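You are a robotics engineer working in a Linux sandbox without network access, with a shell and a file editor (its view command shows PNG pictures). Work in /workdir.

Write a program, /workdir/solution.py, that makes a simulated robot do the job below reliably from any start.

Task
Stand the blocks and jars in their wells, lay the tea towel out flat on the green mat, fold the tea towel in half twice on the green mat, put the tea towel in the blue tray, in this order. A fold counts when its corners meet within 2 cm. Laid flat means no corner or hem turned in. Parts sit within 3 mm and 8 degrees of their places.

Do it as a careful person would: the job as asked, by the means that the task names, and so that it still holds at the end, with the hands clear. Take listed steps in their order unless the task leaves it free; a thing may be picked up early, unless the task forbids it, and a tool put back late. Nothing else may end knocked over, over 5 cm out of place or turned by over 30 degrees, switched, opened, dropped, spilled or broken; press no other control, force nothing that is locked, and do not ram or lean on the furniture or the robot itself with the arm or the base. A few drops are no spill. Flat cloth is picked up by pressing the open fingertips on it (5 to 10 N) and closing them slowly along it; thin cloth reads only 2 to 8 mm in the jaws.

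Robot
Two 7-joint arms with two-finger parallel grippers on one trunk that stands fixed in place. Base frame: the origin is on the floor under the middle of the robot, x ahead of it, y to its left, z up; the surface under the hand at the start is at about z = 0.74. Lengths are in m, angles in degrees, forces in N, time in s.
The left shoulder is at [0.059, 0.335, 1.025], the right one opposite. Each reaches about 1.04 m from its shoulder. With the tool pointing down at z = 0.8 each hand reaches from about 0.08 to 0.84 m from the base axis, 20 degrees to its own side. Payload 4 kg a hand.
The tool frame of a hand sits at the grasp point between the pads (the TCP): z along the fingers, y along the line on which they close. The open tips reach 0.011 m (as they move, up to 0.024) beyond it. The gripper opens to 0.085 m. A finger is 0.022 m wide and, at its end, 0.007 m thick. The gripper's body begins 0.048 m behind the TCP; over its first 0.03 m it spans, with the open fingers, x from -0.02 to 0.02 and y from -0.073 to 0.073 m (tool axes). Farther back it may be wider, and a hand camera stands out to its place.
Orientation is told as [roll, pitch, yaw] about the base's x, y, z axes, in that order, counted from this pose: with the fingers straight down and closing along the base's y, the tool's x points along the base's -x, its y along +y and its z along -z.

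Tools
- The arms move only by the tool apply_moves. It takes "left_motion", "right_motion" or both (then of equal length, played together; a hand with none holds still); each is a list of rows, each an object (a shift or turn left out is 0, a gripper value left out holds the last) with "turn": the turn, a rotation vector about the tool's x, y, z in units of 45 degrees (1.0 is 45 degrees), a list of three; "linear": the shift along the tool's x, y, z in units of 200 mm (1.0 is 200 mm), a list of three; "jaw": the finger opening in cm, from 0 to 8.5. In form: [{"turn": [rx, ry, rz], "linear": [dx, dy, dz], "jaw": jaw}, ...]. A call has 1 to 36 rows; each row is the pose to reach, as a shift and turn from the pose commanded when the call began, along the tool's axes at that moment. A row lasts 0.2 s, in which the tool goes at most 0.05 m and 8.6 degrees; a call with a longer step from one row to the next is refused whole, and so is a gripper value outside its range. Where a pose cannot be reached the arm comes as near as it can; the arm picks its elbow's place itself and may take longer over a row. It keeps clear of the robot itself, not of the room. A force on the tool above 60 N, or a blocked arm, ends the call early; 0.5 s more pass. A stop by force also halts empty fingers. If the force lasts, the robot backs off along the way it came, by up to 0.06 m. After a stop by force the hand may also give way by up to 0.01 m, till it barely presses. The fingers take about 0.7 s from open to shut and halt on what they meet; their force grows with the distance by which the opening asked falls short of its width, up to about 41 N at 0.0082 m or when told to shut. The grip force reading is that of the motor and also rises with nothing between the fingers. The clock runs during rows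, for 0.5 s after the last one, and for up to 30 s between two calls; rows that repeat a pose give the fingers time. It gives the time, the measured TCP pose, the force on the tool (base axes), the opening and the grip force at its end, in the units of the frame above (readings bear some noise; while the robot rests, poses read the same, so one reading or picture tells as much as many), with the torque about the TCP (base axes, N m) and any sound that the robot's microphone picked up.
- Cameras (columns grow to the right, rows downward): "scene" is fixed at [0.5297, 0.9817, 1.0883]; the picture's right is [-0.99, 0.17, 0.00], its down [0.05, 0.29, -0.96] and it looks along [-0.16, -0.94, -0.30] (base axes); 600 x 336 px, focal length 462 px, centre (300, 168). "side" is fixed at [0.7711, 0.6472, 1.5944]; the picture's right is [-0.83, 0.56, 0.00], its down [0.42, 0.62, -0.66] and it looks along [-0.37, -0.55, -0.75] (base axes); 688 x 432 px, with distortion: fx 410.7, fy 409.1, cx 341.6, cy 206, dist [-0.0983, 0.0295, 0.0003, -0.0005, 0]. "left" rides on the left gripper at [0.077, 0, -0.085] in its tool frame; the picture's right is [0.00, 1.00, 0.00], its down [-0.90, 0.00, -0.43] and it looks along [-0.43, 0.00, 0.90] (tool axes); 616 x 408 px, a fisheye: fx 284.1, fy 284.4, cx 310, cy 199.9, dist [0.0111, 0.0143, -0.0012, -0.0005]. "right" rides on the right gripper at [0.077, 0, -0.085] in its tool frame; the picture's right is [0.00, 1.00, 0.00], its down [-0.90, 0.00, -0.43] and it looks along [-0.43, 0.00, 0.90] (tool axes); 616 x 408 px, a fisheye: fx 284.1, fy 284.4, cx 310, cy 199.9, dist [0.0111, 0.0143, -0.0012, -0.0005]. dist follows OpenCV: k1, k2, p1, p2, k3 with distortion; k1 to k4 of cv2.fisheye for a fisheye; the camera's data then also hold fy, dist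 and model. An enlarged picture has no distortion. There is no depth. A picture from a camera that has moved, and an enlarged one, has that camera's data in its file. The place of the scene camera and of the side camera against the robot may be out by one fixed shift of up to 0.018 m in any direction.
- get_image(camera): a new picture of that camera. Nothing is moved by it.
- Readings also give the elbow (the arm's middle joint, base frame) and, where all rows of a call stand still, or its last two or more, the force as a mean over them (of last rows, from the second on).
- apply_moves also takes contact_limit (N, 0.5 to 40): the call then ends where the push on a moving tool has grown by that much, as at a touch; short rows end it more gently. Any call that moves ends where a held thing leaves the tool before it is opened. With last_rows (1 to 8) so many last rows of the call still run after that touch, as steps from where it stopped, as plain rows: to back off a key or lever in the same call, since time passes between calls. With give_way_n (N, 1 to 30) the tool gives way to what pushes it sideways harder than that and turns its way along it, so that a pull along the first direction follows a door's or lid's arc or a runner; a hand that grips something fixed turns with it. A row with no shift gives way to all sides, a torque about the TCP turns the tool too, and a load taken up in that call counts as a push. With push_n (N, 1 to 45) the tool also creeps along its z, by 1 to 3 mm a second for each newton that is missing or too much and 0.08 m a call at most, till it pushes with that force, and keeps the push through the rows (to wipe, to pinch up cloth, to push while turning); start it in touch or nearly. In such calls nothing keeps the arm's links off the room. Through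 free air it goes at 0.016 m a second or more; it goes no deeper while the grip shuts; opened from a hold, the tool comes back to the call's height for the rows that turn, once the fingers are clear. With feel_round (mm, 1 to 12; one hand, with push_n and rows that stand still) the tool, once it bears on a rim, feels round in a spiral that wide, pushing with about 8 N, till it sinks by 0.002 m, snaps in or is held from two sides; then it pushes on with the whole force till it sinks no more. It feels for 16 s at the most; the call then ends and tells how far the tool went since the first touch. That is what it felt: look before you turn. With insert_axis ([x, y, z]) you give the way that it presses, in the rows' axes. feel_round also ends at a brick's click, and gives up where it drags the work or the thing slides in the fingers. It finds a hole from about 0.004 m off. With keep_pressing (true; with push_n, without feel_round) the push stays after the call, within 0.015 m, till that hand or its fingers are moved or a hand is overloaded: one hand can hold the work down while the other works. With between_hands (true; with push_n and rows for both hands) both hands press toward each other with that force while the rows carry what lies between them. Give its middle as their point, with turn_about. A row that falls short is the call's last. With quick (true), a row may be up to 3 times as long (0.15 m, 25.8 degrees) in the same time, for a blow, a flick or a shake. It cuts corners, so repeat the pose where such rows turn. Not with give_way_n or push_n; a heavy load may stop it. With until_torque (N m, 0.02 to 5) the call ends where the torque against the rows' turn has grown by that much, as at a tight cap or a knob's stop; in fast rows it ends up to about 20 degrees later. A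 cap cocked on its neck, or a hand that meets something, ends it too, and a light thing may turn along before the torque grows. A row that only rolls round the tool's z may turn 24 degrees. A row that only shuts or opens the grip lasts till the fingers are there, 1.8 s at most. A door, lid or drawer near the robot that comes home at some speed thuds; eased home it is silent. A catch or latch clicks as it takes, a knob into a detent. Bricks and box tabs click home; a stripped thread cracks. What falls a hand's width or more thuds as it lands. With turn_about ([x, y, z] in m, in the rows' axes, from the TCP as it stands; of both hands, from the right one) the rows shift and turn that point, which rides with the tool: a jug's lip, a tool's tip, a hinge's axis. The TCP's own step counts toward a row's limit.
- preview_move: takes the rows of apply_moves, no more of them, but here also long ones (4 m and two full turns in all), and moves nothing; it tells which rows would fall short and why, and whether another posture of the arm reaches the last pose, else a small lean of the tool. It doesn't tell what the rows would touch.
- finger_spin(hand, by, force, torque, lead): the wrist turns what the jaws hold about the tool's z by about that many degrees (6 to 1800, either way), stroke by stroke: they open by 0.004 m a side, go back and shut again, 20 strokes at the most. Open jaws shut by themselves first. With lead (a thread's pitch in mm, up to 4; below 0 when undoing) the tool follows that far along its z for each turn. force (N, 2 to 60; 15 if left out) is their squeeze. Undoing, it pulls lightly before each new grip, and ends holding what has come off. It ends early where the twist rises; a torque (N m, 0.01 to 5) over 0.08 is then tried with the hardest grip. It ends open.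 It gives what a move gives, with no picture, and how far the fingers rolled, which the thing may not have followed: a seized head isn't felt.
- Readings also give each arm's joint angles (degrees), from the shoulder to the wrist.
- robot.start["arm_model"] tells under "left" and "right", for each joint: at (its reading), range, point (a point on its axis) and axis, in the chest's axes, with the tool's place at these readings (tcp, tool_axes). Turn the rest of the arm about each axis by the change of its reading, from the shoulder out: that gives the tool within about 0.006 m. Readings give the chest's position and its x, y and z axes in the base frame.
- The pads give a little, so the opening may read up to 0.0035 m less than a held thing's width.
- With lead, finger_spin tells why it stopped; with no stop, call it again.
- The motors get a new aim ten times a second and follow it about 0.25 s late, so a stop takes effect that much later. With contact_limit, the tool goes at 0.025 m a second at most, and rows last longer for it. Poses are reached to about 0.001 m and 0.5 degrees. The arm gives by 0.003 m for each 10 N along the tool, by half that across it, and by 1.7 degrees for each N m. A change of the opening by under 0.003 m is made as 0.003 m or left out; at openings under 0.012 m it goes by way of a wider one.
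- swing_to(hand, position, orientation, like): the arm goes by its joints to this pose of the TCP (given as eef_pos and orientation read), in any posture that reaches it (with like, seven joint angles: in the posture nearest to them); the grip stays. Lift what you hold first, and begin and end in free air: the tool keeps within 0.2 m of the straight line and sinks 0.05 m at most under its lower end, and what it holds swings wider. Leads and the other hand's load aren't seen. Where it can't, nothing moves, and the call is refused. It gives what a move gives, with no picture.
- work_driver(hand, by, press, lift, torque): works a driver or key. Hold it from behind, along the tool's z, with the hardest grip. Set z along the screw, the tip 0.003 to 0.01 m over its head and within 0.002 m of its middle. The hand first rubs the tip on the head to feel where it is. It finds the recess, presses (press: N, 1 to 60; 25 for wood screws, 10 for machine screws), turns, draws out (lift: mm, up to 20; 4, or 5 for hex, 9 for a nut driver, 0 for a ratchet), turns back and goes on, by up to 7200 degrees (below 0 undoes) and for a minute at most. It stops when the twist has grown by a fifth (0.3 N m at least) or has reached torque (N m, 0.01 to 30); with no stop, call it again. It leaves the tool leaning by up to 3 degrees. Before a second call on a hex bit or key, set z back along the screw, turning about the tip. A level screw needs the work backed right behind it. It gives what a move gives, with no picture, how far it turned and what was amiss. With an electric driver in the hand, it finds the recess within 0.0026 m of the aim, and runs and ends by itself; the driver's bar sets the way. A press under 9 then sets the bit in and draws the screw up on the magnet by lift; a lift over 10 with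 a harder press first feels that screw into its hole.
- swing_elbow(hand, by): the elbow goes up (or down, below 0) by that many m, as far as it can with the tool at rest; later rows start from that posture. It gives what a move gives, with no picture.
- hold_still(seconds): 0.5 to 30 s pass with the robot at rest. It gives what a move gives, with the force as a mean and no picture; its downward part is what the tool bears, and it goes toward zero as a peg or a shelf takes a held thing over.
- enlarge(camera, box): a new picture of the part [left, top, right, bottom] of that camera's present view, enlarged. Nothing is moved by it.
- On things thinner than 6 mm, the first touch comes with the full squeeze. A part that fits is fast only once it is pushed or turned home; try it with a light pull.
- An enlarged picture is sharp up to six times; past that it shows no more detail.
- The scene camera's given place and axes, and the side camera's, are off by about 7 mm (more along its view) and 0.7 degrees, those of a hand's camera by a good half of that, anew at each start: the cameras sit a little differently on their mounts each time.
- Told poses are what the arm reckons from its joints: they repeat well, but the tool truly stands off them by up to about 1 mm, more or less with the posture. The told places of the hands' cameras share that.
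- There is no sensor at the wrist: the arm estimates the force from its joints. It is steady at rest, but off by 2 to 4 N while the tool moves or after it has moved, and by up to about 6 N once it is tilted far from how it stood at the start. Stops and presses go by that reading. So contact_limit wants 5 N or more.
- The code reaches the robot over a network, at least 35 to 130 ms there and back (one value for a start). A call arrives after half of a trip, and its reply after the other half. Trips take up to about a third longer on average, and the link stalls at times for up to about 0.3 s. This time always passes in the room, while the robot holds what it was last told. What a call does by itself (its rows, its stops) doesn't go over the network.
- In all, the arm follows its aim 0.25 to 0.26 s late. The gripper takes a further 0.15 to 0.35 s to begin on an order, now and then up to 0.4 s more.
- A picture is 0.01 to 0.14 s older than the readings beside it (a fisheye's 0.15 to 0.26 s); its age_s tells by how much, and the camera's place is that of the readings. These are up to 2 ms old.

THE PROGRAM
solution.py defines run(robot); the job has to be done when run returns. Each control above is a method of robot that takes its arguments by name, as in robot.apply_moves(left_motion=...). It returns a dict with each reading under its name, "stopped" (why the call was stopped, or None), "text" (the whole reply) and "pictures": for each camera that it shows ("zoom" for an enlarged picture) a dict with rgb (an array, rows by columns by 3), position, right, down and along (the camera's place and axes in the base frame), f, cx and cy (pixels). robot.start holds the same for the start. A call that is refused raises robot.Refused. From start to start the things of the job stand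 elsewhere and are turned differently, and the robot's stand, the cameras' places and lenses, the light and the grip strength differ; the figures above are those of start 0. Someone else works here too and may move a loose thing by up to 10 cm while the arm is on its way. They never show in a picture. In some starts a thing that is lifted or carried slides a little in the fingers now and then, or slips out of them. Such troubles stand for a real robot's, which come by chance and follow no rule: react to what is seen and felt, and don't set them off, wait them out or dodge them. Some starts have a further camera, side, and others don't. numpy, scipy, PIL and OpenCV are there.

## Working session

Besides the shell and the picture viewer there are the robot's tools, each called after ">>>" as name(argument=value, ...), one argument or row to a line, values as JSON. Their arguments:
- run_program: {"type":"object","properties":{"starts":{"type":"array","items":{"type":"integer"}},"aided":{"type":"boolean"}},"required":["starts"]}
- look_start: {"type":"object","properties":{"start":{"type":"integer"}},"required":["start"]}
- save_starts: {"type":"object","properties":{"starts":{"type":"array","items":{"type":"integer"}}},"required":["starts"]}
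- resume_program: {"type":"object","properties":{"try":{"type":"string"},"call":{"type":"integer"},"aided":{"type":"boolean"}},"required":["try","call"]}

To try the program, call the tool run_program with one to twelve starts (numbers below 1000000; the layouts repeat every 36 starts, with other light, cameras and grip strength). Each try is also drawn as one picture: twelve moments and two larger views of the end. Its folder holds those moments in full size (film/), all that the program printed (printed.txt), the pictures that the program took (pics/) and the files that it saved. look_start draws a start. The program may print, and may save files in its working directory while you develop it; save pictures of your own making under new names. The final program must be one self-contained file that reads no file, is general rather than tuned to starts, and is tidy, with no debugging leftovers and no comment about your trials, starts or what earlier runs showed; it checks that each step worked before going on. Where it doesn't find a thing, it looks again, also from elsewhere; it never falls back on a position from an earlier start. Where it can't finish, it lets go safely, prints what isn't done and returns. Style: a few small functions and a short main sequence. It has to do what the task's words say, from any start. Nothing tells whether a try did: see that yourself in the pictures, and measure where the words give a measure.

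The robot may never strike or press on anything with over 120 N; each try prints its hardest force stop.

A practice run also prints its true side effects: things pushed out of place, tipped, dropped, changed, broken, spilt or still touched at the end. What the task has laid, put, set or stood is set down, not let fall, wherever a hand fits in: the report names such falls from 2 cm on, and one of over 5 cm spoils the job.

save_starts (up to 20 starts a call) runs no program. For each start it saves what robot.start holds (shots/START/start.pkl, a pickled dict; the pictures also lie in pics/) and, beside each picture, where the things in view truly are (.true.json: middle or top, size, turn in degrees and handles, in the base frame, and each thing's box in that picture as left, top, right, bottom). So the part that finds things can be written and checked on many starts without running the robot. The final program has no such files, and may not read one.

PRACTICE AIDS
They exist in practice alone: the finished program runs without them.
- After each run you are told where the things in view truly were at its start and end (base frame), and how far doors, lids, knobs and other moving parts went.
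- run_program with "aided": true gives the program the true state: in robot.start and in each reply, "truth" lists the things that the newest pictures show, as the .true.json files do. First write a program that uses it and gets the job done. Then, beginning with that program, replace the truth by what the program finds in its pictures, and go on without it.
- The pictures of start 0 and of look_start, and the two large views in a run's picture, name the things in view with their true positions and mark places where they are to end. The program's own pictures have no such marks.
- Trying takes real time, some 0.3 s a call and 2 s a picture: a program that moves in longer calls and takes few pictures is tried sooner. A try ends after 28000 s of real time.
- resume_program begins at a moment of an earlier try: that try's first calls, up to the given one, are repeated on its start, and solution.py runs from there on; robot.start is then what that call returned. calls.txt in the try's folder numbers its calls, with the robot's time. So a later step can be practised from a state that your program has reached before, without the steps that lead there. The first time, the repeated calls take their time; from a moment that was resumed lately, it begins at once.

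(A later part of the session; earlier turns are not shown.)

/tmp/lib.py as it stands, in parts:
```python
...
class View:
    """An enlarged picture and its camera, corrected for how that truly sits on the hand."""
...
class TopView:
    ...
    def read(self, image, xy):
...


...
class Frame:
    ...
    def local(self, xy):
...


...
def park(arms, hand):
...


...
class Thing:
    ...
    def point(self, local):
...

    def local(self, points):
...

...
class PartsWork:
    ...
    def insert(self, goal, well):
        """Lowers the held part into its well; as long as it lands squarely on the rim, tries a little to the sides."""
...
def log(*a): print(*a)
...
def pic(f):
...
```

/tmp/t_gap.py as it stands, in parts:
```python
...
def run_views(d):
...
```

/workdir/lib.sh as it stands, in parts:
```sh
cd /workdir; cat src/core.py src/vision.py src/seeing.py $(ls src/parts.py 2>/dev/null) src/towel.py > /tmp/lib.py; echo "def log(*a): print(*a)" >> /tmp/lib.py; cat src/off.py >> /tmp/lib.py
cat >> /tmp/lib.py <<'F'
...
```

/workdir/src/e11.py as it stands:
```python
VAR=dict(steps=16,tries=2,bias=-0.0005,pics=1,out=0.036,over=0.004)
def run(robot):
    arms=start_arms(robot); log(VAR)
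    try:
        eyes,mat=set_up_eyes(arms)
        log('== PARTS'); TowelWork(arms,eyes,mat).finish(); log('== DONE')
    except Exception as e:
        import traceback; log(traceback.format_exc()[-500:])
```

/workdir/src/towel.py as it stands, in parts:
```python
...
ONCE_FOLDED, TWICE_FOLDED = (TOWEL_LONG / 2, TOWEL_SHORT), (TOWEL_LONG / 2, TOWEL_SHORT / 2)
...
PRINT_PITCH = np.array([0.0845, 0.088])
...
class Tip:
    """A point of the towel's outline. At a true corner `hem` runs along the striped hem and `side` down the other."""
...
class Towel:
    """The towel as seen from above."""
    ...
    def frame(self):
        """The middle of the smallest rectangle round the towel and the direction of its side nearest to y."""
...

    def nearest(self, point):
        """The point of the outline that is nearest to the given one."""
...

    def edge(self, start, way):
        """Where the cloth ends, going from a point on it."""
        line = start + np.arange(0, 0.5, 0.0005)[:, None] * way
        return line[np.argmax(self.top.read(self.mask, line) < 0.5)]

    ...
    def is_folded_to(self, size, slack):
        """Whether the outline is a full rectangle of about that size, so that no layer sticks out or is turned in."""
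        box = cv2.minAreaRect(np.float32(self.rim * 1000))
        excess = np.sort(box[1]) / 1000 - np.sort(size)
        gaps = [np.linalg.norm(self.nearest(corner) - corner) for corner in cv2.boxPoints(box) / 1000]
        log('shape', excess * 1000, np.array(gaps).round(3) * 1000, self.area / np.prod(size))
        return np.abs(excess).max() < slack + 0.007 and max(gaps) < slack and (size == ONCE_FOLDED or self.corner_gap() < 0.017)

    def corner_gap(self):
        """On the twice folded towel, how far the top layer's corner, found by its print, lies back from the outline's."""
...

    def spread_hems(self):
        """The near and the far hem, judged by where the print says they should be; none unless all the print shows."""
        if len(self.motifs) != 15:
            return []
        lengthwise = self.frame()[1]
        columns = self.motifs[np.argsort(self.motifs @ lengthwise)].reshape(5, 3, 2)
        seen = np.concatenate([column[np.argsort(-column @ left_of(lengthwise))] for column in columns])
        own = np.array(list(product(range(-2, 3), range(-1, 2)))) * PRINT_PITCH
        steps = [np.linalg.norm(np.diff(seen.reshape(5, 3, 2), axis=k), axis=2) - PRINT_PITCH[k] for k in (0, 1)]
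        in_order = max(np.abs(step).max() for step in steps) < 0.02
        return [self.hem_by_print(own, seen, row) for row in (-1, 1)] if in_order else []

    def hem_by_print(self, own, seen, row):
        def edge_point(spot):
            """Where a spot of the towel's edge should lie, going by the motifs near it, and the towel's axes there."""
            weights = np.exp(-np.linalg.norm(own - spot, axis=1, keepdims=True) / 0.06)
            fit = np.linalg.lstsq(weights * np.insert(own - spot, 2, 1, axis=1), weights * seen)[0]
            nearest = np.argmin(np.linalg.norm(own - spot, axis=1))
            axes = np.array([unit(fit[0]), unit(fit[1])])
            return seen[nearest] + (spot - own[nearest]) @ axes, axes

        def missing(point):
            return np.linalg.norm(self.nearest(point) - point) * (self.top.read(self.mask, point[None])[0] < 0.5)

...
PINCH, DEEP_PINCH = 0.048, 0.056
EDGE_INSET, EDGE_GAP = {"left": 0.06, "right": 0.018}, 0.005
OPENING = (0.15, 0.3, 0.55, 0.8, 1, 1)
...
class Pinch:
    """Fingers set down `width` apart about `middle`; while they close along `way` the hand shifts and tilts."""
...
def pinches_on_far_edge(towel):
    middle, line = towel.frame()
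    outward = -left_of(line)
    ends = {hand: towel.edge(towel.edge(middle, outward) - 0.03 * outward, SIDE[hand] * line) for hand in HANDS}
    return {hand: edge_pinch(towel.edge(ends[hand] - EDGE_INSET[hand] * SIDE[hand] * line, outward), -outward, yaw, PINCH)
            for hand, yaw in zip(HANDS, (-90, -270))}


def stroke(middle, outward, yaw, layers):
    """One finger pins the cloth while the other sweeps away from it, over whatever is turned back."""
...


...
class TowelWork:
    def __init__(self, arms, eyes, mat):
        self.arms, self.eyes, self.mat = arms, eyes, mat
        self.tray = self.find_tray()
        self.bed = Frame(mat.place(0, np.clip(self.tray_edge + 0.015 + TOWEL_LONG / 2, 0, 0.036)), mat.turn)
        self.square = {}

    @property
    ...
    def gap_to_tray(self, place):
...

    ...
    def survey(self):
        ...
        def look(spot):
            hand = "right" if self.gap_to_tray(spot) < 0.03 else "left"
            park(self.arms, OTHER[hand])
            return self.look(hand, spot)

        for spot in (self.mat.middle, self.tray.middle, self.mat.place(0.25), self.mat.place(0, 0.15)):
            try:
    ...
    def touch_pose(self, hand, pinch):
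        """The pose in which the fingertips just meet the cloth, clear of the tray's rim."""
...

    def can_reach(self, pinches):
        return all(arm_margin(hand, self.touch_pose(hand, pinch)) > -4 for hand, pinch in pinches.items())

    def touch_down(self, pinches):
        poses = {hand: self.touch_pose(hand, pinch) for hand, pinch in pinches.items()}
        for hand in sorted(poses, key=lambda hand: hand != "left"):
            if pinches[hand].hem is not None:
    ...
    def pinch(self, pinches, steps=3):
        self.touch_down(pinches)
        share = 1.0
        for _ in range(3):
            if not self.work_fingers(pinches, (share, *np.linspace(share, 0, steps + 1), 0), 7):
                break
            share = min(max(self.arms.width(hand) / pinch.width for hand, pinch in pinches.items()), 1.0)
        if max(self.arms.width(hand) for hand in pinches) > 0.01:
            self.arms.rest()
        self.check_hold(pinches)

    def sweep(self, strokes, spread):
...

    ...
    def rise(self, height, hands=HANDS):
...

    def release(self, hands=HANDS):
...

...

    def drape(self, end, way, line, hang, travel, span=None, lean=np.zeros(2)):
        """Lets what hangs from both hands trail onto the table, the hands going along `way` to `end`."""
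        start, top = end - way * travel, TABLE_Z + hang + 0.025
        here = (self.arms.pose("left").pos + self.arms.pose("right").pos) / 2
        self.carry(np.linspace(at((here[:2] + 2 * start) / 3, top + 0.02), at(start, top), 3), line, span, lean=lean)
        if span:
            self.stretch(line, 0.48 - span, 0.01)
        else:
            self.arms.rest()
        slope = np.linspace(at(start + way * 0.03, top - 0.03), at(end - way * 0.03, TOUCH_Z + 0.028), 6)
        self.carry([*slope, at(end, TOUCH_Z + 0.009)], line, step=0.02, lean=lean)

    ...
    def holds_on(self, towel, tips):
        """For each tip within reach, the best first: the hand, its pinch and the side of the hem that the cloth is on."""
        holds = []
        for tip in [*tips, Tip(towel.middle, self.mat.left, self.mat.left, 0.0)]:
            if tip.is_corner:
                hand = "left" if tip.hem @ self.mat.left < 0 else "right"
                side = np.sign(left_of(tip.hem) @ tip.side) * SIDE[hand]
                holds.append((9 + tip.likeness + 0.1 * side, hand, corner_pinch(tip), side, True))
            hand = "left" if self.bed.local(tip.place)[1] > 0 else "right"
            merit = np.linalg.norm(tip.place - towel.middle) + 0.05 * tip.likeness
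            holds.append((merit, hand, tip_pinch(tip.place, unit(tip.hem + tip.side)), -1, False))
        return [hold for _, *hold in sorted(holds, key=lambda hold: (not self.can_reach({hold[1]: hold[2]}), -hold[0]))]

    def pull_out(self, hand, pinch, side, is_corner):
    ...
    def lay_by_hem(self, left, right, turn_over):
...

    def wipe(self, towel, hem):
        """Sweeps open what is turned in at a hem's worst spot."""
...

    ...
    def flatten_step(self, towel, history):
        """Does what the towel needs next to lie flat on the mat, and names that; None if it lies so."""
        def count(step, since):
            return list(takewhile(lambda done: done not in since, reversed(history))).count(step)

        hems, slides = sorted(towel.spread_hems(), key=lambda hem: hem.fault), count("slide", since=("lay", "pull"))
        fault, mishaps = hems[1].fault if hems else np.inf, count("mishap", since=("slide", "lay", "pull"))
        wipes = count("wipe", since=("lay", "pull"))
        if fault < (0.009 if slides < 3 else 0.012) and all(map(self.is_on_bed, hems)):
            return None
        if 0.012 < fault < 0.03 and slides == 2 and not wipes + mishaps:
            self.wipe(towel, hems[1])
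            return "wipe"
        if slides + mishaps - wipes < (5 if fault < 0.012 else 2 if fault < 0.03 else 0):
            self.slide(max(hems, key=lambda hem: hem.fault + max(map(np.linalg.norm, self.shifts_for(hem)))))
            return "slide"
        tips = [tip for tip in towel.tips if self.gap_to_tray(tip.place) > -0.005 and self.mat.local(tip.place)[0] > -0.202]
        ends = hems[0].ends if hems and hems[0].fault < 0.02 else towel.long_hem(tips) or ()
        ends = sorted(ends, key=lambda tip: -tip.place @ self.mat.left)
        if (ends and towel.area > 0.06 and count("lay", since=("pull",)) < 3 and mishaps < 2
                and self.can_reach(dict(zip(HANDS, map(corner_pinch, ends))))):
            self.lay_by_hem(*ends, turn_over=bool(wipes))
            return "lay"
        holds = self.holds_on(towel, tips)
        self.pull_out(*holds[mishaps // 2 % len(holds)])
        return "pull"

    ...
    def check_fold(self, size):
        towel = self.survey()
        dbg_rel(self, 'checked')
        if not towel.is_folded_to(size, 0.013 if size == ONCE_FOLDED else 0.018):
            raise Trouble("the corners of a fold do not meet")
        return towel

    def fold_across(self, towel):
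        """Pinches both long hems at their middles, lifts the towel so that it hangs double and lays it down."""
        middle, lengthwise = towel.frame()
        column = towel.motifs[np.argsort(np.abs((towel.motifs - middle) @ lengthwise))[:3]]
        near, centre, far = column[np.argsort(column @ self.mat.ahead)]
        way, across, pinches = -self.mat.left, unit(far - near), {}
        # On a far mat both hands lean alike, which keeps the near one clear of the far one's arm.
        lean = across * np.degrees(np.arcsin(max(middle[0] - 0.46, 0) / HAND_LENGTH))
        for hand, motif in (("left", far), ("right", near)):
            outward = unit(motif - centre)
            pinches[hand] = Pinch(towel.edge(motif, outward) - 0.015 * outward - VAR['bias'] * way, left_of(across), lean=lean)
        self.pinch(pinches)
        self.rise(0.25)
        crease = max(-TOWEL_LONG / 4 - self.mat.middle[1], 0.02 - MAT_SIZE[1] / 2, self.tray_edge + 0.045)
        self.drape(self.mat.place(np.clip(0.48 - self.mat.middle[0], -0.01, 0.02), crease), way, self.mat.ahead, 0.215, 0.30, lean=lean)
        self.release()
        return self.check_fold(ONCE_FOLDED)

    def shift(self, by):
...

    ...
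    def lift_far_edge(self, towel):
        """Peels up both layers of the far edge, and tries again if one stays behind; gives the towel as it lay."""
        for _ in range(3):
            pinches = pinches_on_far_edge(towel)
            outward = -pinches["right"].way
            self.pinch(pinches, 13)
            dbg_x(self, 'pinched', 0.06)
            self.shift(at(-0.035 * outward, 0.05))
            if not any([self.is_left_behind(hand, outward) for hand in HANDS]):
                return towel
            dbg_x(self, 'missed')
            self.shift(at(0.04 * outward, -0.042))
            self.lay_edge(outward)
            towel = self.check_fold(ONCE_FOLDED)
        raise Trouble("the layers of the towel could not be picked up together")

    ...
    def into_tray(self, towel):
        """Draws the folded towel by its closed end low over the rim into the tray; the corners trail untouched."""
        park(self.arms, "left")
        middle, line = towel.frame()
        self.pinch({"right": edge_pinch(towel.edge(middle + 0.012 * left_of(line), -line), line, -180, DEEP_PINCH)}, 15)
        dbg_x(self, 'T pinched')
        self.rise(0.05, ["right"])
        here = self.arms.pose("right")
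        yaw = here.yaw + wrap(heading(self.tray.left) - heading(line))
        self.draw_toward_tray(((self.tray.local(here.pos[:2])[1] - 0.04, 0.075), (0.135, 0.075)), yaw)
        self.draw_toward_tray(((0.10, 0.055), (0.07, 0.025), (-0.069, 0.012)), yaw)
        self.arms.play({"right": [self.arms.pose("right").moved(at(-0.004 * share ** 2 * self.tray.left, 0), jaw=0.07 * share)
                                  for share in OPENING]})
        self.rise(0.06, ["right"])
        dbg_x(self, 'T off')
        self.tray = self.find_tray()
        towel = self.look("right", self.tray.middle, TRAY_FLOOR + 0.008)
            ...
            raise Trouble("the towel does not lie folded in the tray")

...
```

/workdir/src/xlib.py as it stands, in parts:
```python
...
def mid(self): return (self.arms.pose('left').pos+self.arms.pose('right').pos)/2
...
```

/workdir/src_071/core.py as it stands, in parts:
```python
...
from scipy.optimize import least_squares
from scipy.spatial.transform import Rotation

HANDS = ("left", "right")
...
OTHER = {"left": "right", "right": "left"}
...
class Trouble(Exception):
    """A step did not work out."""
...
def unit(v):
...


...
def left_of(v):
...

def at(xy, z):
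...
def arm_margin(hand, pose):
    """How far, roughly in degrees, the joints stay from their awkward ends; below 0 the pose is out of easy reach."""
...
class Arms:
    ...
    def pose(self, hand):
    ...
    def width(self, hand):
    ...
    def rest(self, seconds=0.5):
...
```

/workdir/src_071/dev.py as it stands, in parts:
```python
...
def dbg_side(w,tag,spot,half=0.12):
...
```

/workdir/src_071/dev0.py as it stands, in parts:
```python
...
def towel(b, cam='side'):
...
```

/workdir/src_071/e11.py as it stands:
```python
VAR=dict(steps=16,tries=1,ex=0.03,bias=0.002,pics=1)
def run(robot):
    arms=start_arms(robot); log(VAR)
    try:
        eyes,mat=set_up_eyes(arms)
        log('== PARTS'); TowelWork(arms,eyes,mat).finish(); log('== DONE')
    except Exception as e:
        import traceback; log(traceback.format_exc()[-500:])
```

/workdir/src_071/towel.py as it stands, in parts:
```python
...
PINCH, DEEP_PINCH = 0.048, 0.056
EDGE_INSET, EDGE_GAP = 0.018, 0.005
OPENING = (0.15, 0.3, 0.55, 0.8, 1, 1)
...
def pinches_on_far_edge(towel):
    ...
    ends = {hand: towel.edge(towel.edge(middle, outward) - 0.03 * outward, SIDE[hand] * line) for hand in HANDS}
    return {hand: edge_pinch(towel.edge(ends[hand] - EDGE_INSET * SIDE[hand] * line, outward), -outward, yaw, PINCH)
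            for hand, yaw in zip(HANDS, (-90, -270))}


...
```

View /workdir/v/m.png

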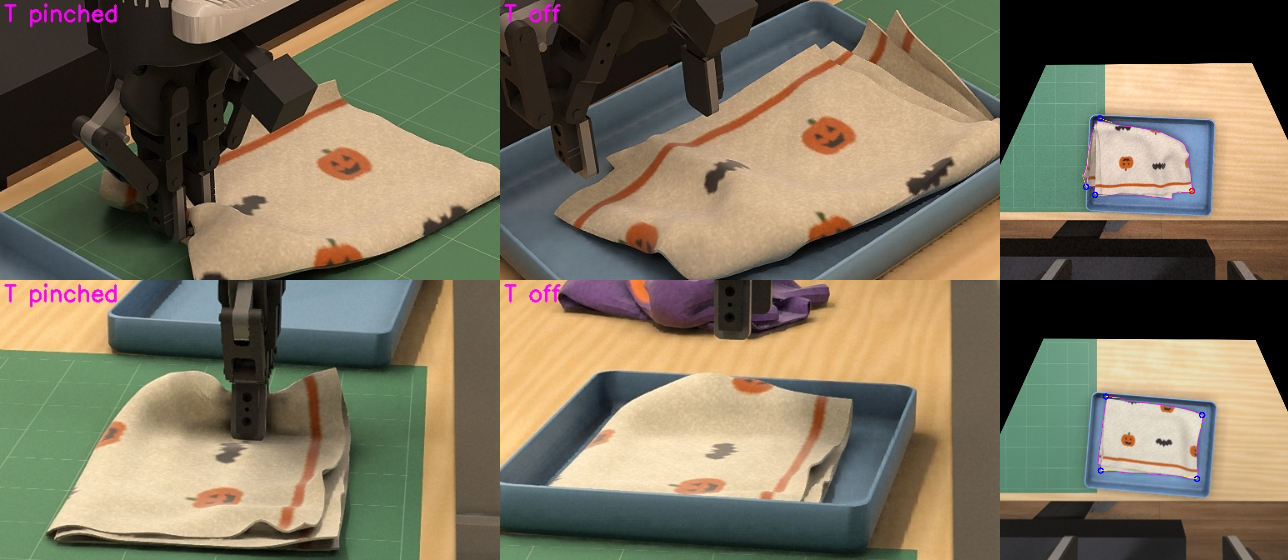

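```bash
cd /workdir; rm -rf src_083; cp -r src src_083; python3 - <<'E'
p='src/towel.py'; s=open(p).read()
def rep(a,b,n=1):
    global s
    assert s.count(a)==n,(s.count(a),a); s=s.replace(a,b)
a=s.index('    def spread_hems(self):'); b=s.index('        def edge_point(spot):')
s=s[:a]+'''    def place_motifs(self):
        """Where the motifs in view belong on the flat towel, lengthwise and across; None unless most show, in order."""
        if len(self.motifs) < 11:
            return None
        middle, line = self.frame()
        offsets = self.motifs - min(self.motifs, key=lambda motif: np.linalg.norm(motif - middle))
        cells = np.round(offsets @ np.column_stack([line, -left_of(line)]) / PRINT_PITCH)
        own, seen = pdist(cells * PRINT_PITCH), pdist(self.motifs)
        in_order = (np.abs(cells) <= (2, 1)).all() and own.min() > 0 and np.abs(seen - own)[own < 0.1].max() < 0.02
        return cells * PRINT_PITCH if in_order else None

    def shear(self):
        """Above 0 if the spread towel's print is drawn out toward the far left corner, below 0 if toward the far right."""
        fit = np.linalg.lstsq(np.insert(self.place_motifs(), 2, 1, axis=1), self.motifs)[0]
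        return unit(fit[0]) @ unit(fit[1])

    def spread_hems(self):
        """The near and the far hem, judged by where the print says they should be."""
        own = self.place_motifs()
        return [] if own is None else [self.hem_by_print(own, self.motifs, row) for row in (-1, 1)]

    def hem_by_print(self, own, seen, row):
'''+s[b:]
rep("(size == ONCE_FOLDED or self.corner_gap() < 0.017)","(size == ONCE_FOLDED or self.corner_gap() < slack)")
rep("np.abs(excess).max() < slack + 0.007","np.abs(excess).max() < slack + 0.004")
rep("0.013 if size == ONCE_FOLDED else 0.018","0.017 if size == ONCE_FOLDED else 0.02")
rep('EDGE_INSET, EDGE_GAP = {"left": 0.06, "right": 0.018}, 0.005','EDGE_INSET, EDGE_GAP = 0.018, 0.005')
rep('EDGE_INSET[hand] *','EDGE_INSET *')
rep("        self.square = {}\n","        self.square, self.wiped = {}, None\n")
rep('''    def can_reach(self, pinches):
        return all(arm_margin(hand, self.touch_pose(hand, pinch)) > -4 for hand, pinch in pinches.items())

    def touch_down(self, pinches):
        poses = {hand: self.touch_pose(hand, pinch) for hand, pinch in pinches.items()}
''','''    def is_clear_of_rim(self, pose, pinch):
        gaps = [self.gap_to_tray(pose.pos[:2] + end * (pinch.width / 2 + 0.008) * pinch.way) for end in (1, -1)]
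        return min(gaps) > 0.008 or max(gaps) < -0.025

    def can_reach(self, pinches):
        poses = {hand: self.touch_pose(hand, pinch) for hand, pinch in pinches.items()}
        return all(arm_margin(hand, pose) > -4 and self.is_clear_of_rim(pose, pinches[hand]) for hand, pose in poses.items())

    def touch_down(self, pinches):
        poses = {hand: self.touch_pose(hand, pinch) for hand, pinch in pinches.items()}
        if not all(self.is_clear_of_rim(pose, pinches[hand]) for hand, pose in poses.items()):
            raise Trouble("the tray's rim is in the way")
''')
rep("(share, *np.linspace(share, 0, steps + 1), 0), 7)","(share, share, *np.linspace(share, 0, steps + 1), 0), 7)")
rep("def drape(self, end, way, line, hang, travel, span=None, lean=np.zeros(2)):","def drape(self, end, way, line, hang, travel, span=None, lean=np.zeros(2), lead=0.03):")
rep("at(start + way * 0.03, top - 0.03)","at(start + way * lead, top - 0.03)")
rep('''        for tip in [*tips, Tip(towel.middle, self.mat.left, self.mat.left, 0.0)]:
''','''        for tip in [*tips, *(Tip(towel.middle, way, way, 0.0) for way in (self.mat.left, -self.mat.left))]:
''')
rep('''        return [hold for _, *hold in sorted(holds, key=lambda hold: (not self.can_reach({hold[1]: hold[2]}), -hold[0]))]
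''','''        holds = [hold for _, *hold in sorted(holds, key=lambda hold: -hold[0])]
        return [hold for hold in holds if self.can_reach({hold[0]: hold[1]})] or holds
''')
rep('''        park(self.arms, OTHER[hand])
        self.sweep({hand: stroke(hem.worst - (2 * hem.fault + 0.024) * outward, outward, -180, 1)}, 5.5)
''','''        park(self.arms, OTHER[hand])
        self.wiped = hem.worst - hem.fault / 2 * outward
        self.sweep({hand: stroke(hem.worst - (2 * min(hem.fault, 0.042) + 0.024) * outward, outward, -180, 1)}, 6)
''')
a=s.index('        hems, slides = sorted(towel.spread_hems()'); b=s.index('        if slides + mishaps - wipes')
s=s[:a]+'''        hems, laid = sorted(towel.spread_hems(), key=lambda hem: hem.fault), ("lay", "turn", "pull")
        fault, mishaps = hems[1].fault if hems else np.inf, count("mishap", since=("slide", *laid))
        slides, wipes, lays = count("slide", since=laid), count("wipe", since=laid), count("lay", since=("pull",))
        if fault < (0.009 if slides < 3 else 0.012) and len(towel.motifs) == 15 and all(map(self.is_on_bed, hems)):
            # Sheared this way, the lower layer of the first fold juts out by about what it loses round the second.
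            log('shear', towel.shear() * 456)
            if towel.shear() < 0 or "turn" in history or mishaps:
                return None
            self.lay_by_hem(*hems[0].ends, turn_over=True)
            return "turn"
        is_stubborn = 0.012 < fault < 0.065 and (slides >= 2 or (fault > 0.03 and lays))
        if is_stubborn and not mishaps and (not wipes or (wipes < 4 and towel.covers(self.wiped))):
            self.wipe(towel, hems[1])
            return "wipe"
'''+s[b:]
rep('''        if (ends and towel.area > 0.06 and count("lay", since=("pull",)) < 3 and mishaps < 2
                and self.can_reach(dict(zip(HANDS, map(corner_pinch, ends))))):
''','''        if (ends and towel.area > 0.06 and lays < 4 and mishaps < 2
                and self.can_reach(dict(zip(HANDS, map(corner_pinch, ends))))):
''')
rep("self.gap_to_tray(tip.place) > -0.005 and self.mat.local(tip.place)[0] > -0.202]","self.mat.local(tip.place)[0] > -0.202]")
rep('''    def edge(self, start, way):''','''    def covers(self, point):
        return self.top.read(self.mask, point[None])[0] > 0.5

    def edge(self, start, way):''')
rep("            return np.linalg.norm(self.nearest(point) - point) * (self.top.read(self.mask, point[None])[0] < 0.5)","            return 0.0 if self.covers(point) else np.linalg.norm(self.nearest(point) - point)")
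rep('''            pinches[hand] = Pinch(towel.edge(motif, outward) - 0.015 * outward - VAR['bias'] * way, left_of(across), lean=lean)
        self.pinch(pinches)
        self.rise(0.25)
''','''            # A leaning fingertip touches with its rear corner, which belongs close to the hem.
            inset = 0.015 - np.clip(0.002 * lean @ outward, 0, 0.008)
            pinches[hand] = Pinch(towel.edge(motif, outward) - inset * outward - VAR['bias'] * way, left_of(across), lean=lean)
        self.pinch(pinches, 10)
        dbg_1(self, 'pinched')
        self.rise(0.26)
        dbg_1(self, 'hang')
''')
rep("way, self.mat.ahead, 0.215, 0.30, lean=lean)\n        self.release()","way, self.mat.ahead, 0.222, 0.32,\n                   lean=lean, lead=0.08)\n        dbg_1(self, 'laid')\n        self.release()")
rep("self.shift(at(0.04 * outward, -0.042))","self.shift(at(0.04 * outward, -0.034))")
rep("(-0.069, 0.012)), yaw)","(-0.08, 0.012)), yaw)")
rep("jaw=0.07 * share)","jaw=0.066 * share)")
open(p,'w').write(s)
p='src/core.py'; s=open(p).read()
rep("from scipy.spatial.transform","from scipy.spatial.distance import pdist\nfrom scipy.spatial.transform")
open(p,'w').write(s)
open('src/xlib.py','a').write('''def dbg_1(w,tag):
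    if 'truth' not in w.arms.robot.start: return
    if tag=='hang': w.arms.rest(0.5)
    P=[w.arms.pose(h).pos for h in HANDS]
    for _ in range(2):
        T=[t for t in w.arms.robot.last.get('truth',[]) if t['name']=='tea towel']
        if T: break
        w.arms.robot.get_image(camera='scene')
    if T:
        c=np.array(T[0]['own_corners']); out=[]
        if tag=='pinched': w.pairs=[sorted(p,key=lambda j:-c[j,1]) for p in sorted([(0,1),(3,2)],key=lambda p:-c[list(p),0].mean())]
        for p,(a,b),h in zip(P,w.pairs,HANDS): out.append('%s %s w%.1f g%.0f'%(*[str(((c[k]-p)*1000).round().astype(int).tolist()).replace(', ',' ') for k in (a,b)],w.arms.width(h)*1000,w.arms.reading[h+'_grip_force']))
        log('F1',tag,' | '.join(out))
    if tag=='pinched':
        for p in P: dbg_side(w,tag,p-[0,0,0.005],0.05)
    if tag=='hang': dbg_side(w,tag,mid(w)-[0,0,0.16],0.27)
''')
E
sed -i "1s/.*/VAR=dict(steps=14,tries=1,bias=0.0005,pics=1,out=0.036,over=0.004)/" src/e11.py
bash lib.sh; cat > /tmp/t_h.py <<'E'
exec(open('/tmp/t_gap.py').read().split("if __name__")[0])
for d,ns in (('runs/073_start146',(550,570,590,657,677,697,763,783)),('runs/073_start206',(568,582,640,660,676,690,700,714)),('runs/073_start194',None)):
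    L,mat,E,Z=run_views(d)
    for n in ns or [int(x) for x in re.findall(r'^SEE (\d+) area 0.9',L,re.M)][:10]:
        t=Towel(View(pic(Z[n]),*E['left']),mat,mat.middle); H=t.spread_hems()
        print(d[-3:],n,len(t.motifs),[(round(h.fault*1000),(mat.local(h.worst)*1000).round().tolist()) for h in H],round(t.shear()*456,1) if H else '', re.search(r'^SEE %d .*hems(.*)'%n,L,re.M).group(1))
E
python3 /tmp/t_h.py; bash bx.sh e11
```

```text
146 550 14 []   [] 
146 570 15 [(45, [-178.0, -232.0]), (12, [144.0, -231.0])] 19.0  [(45, 399), (12, 436)] 
146 590 15 [(46, [-134.0, -232.0]), (34, [189.0, -219.0])] 5.5  [(46, 409), (34, 415)] 
146 657 15 [(31, [-8.0, -214.0]), (34, [144.0, -217.0])] -5.1  [(31, 449), (34, 422)] 
146 677 15 [(35, [-182.0, -224.0]), (35, [137.0, -229.0])] 8.2  [(35, 420), (35, 421)] 
146 697 15 [(29, [32.0, -234.0]), (38, [183.0, -234.0])] 1.5  [(29, 447), (38, 417)] 
146 763 15 [(9, [-167.0, 238.0]), (53, [144.0, -227.0])] -9.9  [(9, 451), (53, 407)] 
146 783 15 [(10, [-169.0, -220.0]), (44, [150.0, -216.0])] 0.6  [(10, 450), (44, 414)] 
206 568 15 [(7, [-155.0, 249.0]), (19, [162.0, 214.0])] -23.7  [(7, 442), (19, 428)] 
206 582 15 [(3, [-156.0, 242.0]), (17, [162.0, 237.0])] -13.3  [(3, 446), (17, 438)] 
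206 640 10 []   [] 
206 660 15 [(30, [-9.0, 249.0]), (30, [-9.0, 249.0])] 0.8  [(30, 435), (30, 443)] 
206 676 15 [(26, [-25.0, 242.0]), (26, [-25.0, 242.0])] 3.9  [(26, 443), (26, 446)] 
206 690 15 [(19, [15.0, 236.0]), (19, [15.0, 236.0])] 5.1  [(19, 443), (19, 450)] 
206 700 15 [(15, [-147.0, 241.0]), (9, [169.0, 231.0])] 5.8  [(15, 449), (9, 447)] 
206 714 15 [(13, [-180.0, 230.0]), (8, [139.0, 238.0])] 4.2  [(13, 444), (8, 448)] 
194 294 15 [(20, [-57.0, -268.0]), (32, [247.0, -237.0])] -28.9  [(20, 435), (33, 422)] 
194 330 15 [(21, [-193.0, -235.0]), (7, [150.0, 202.0])] -3.7  [(21, 449), (7, 448)] 
194 487 13 [(12, [86.0, -243.0]), (52, [244.0, -223.0])] -21.4  [] 
194 507 15 [(19, [-172.0, -249.0]), (9, [149.0, -240.0])] 12.0  [(19, 436), (9, 445)] 
undefined {}
```

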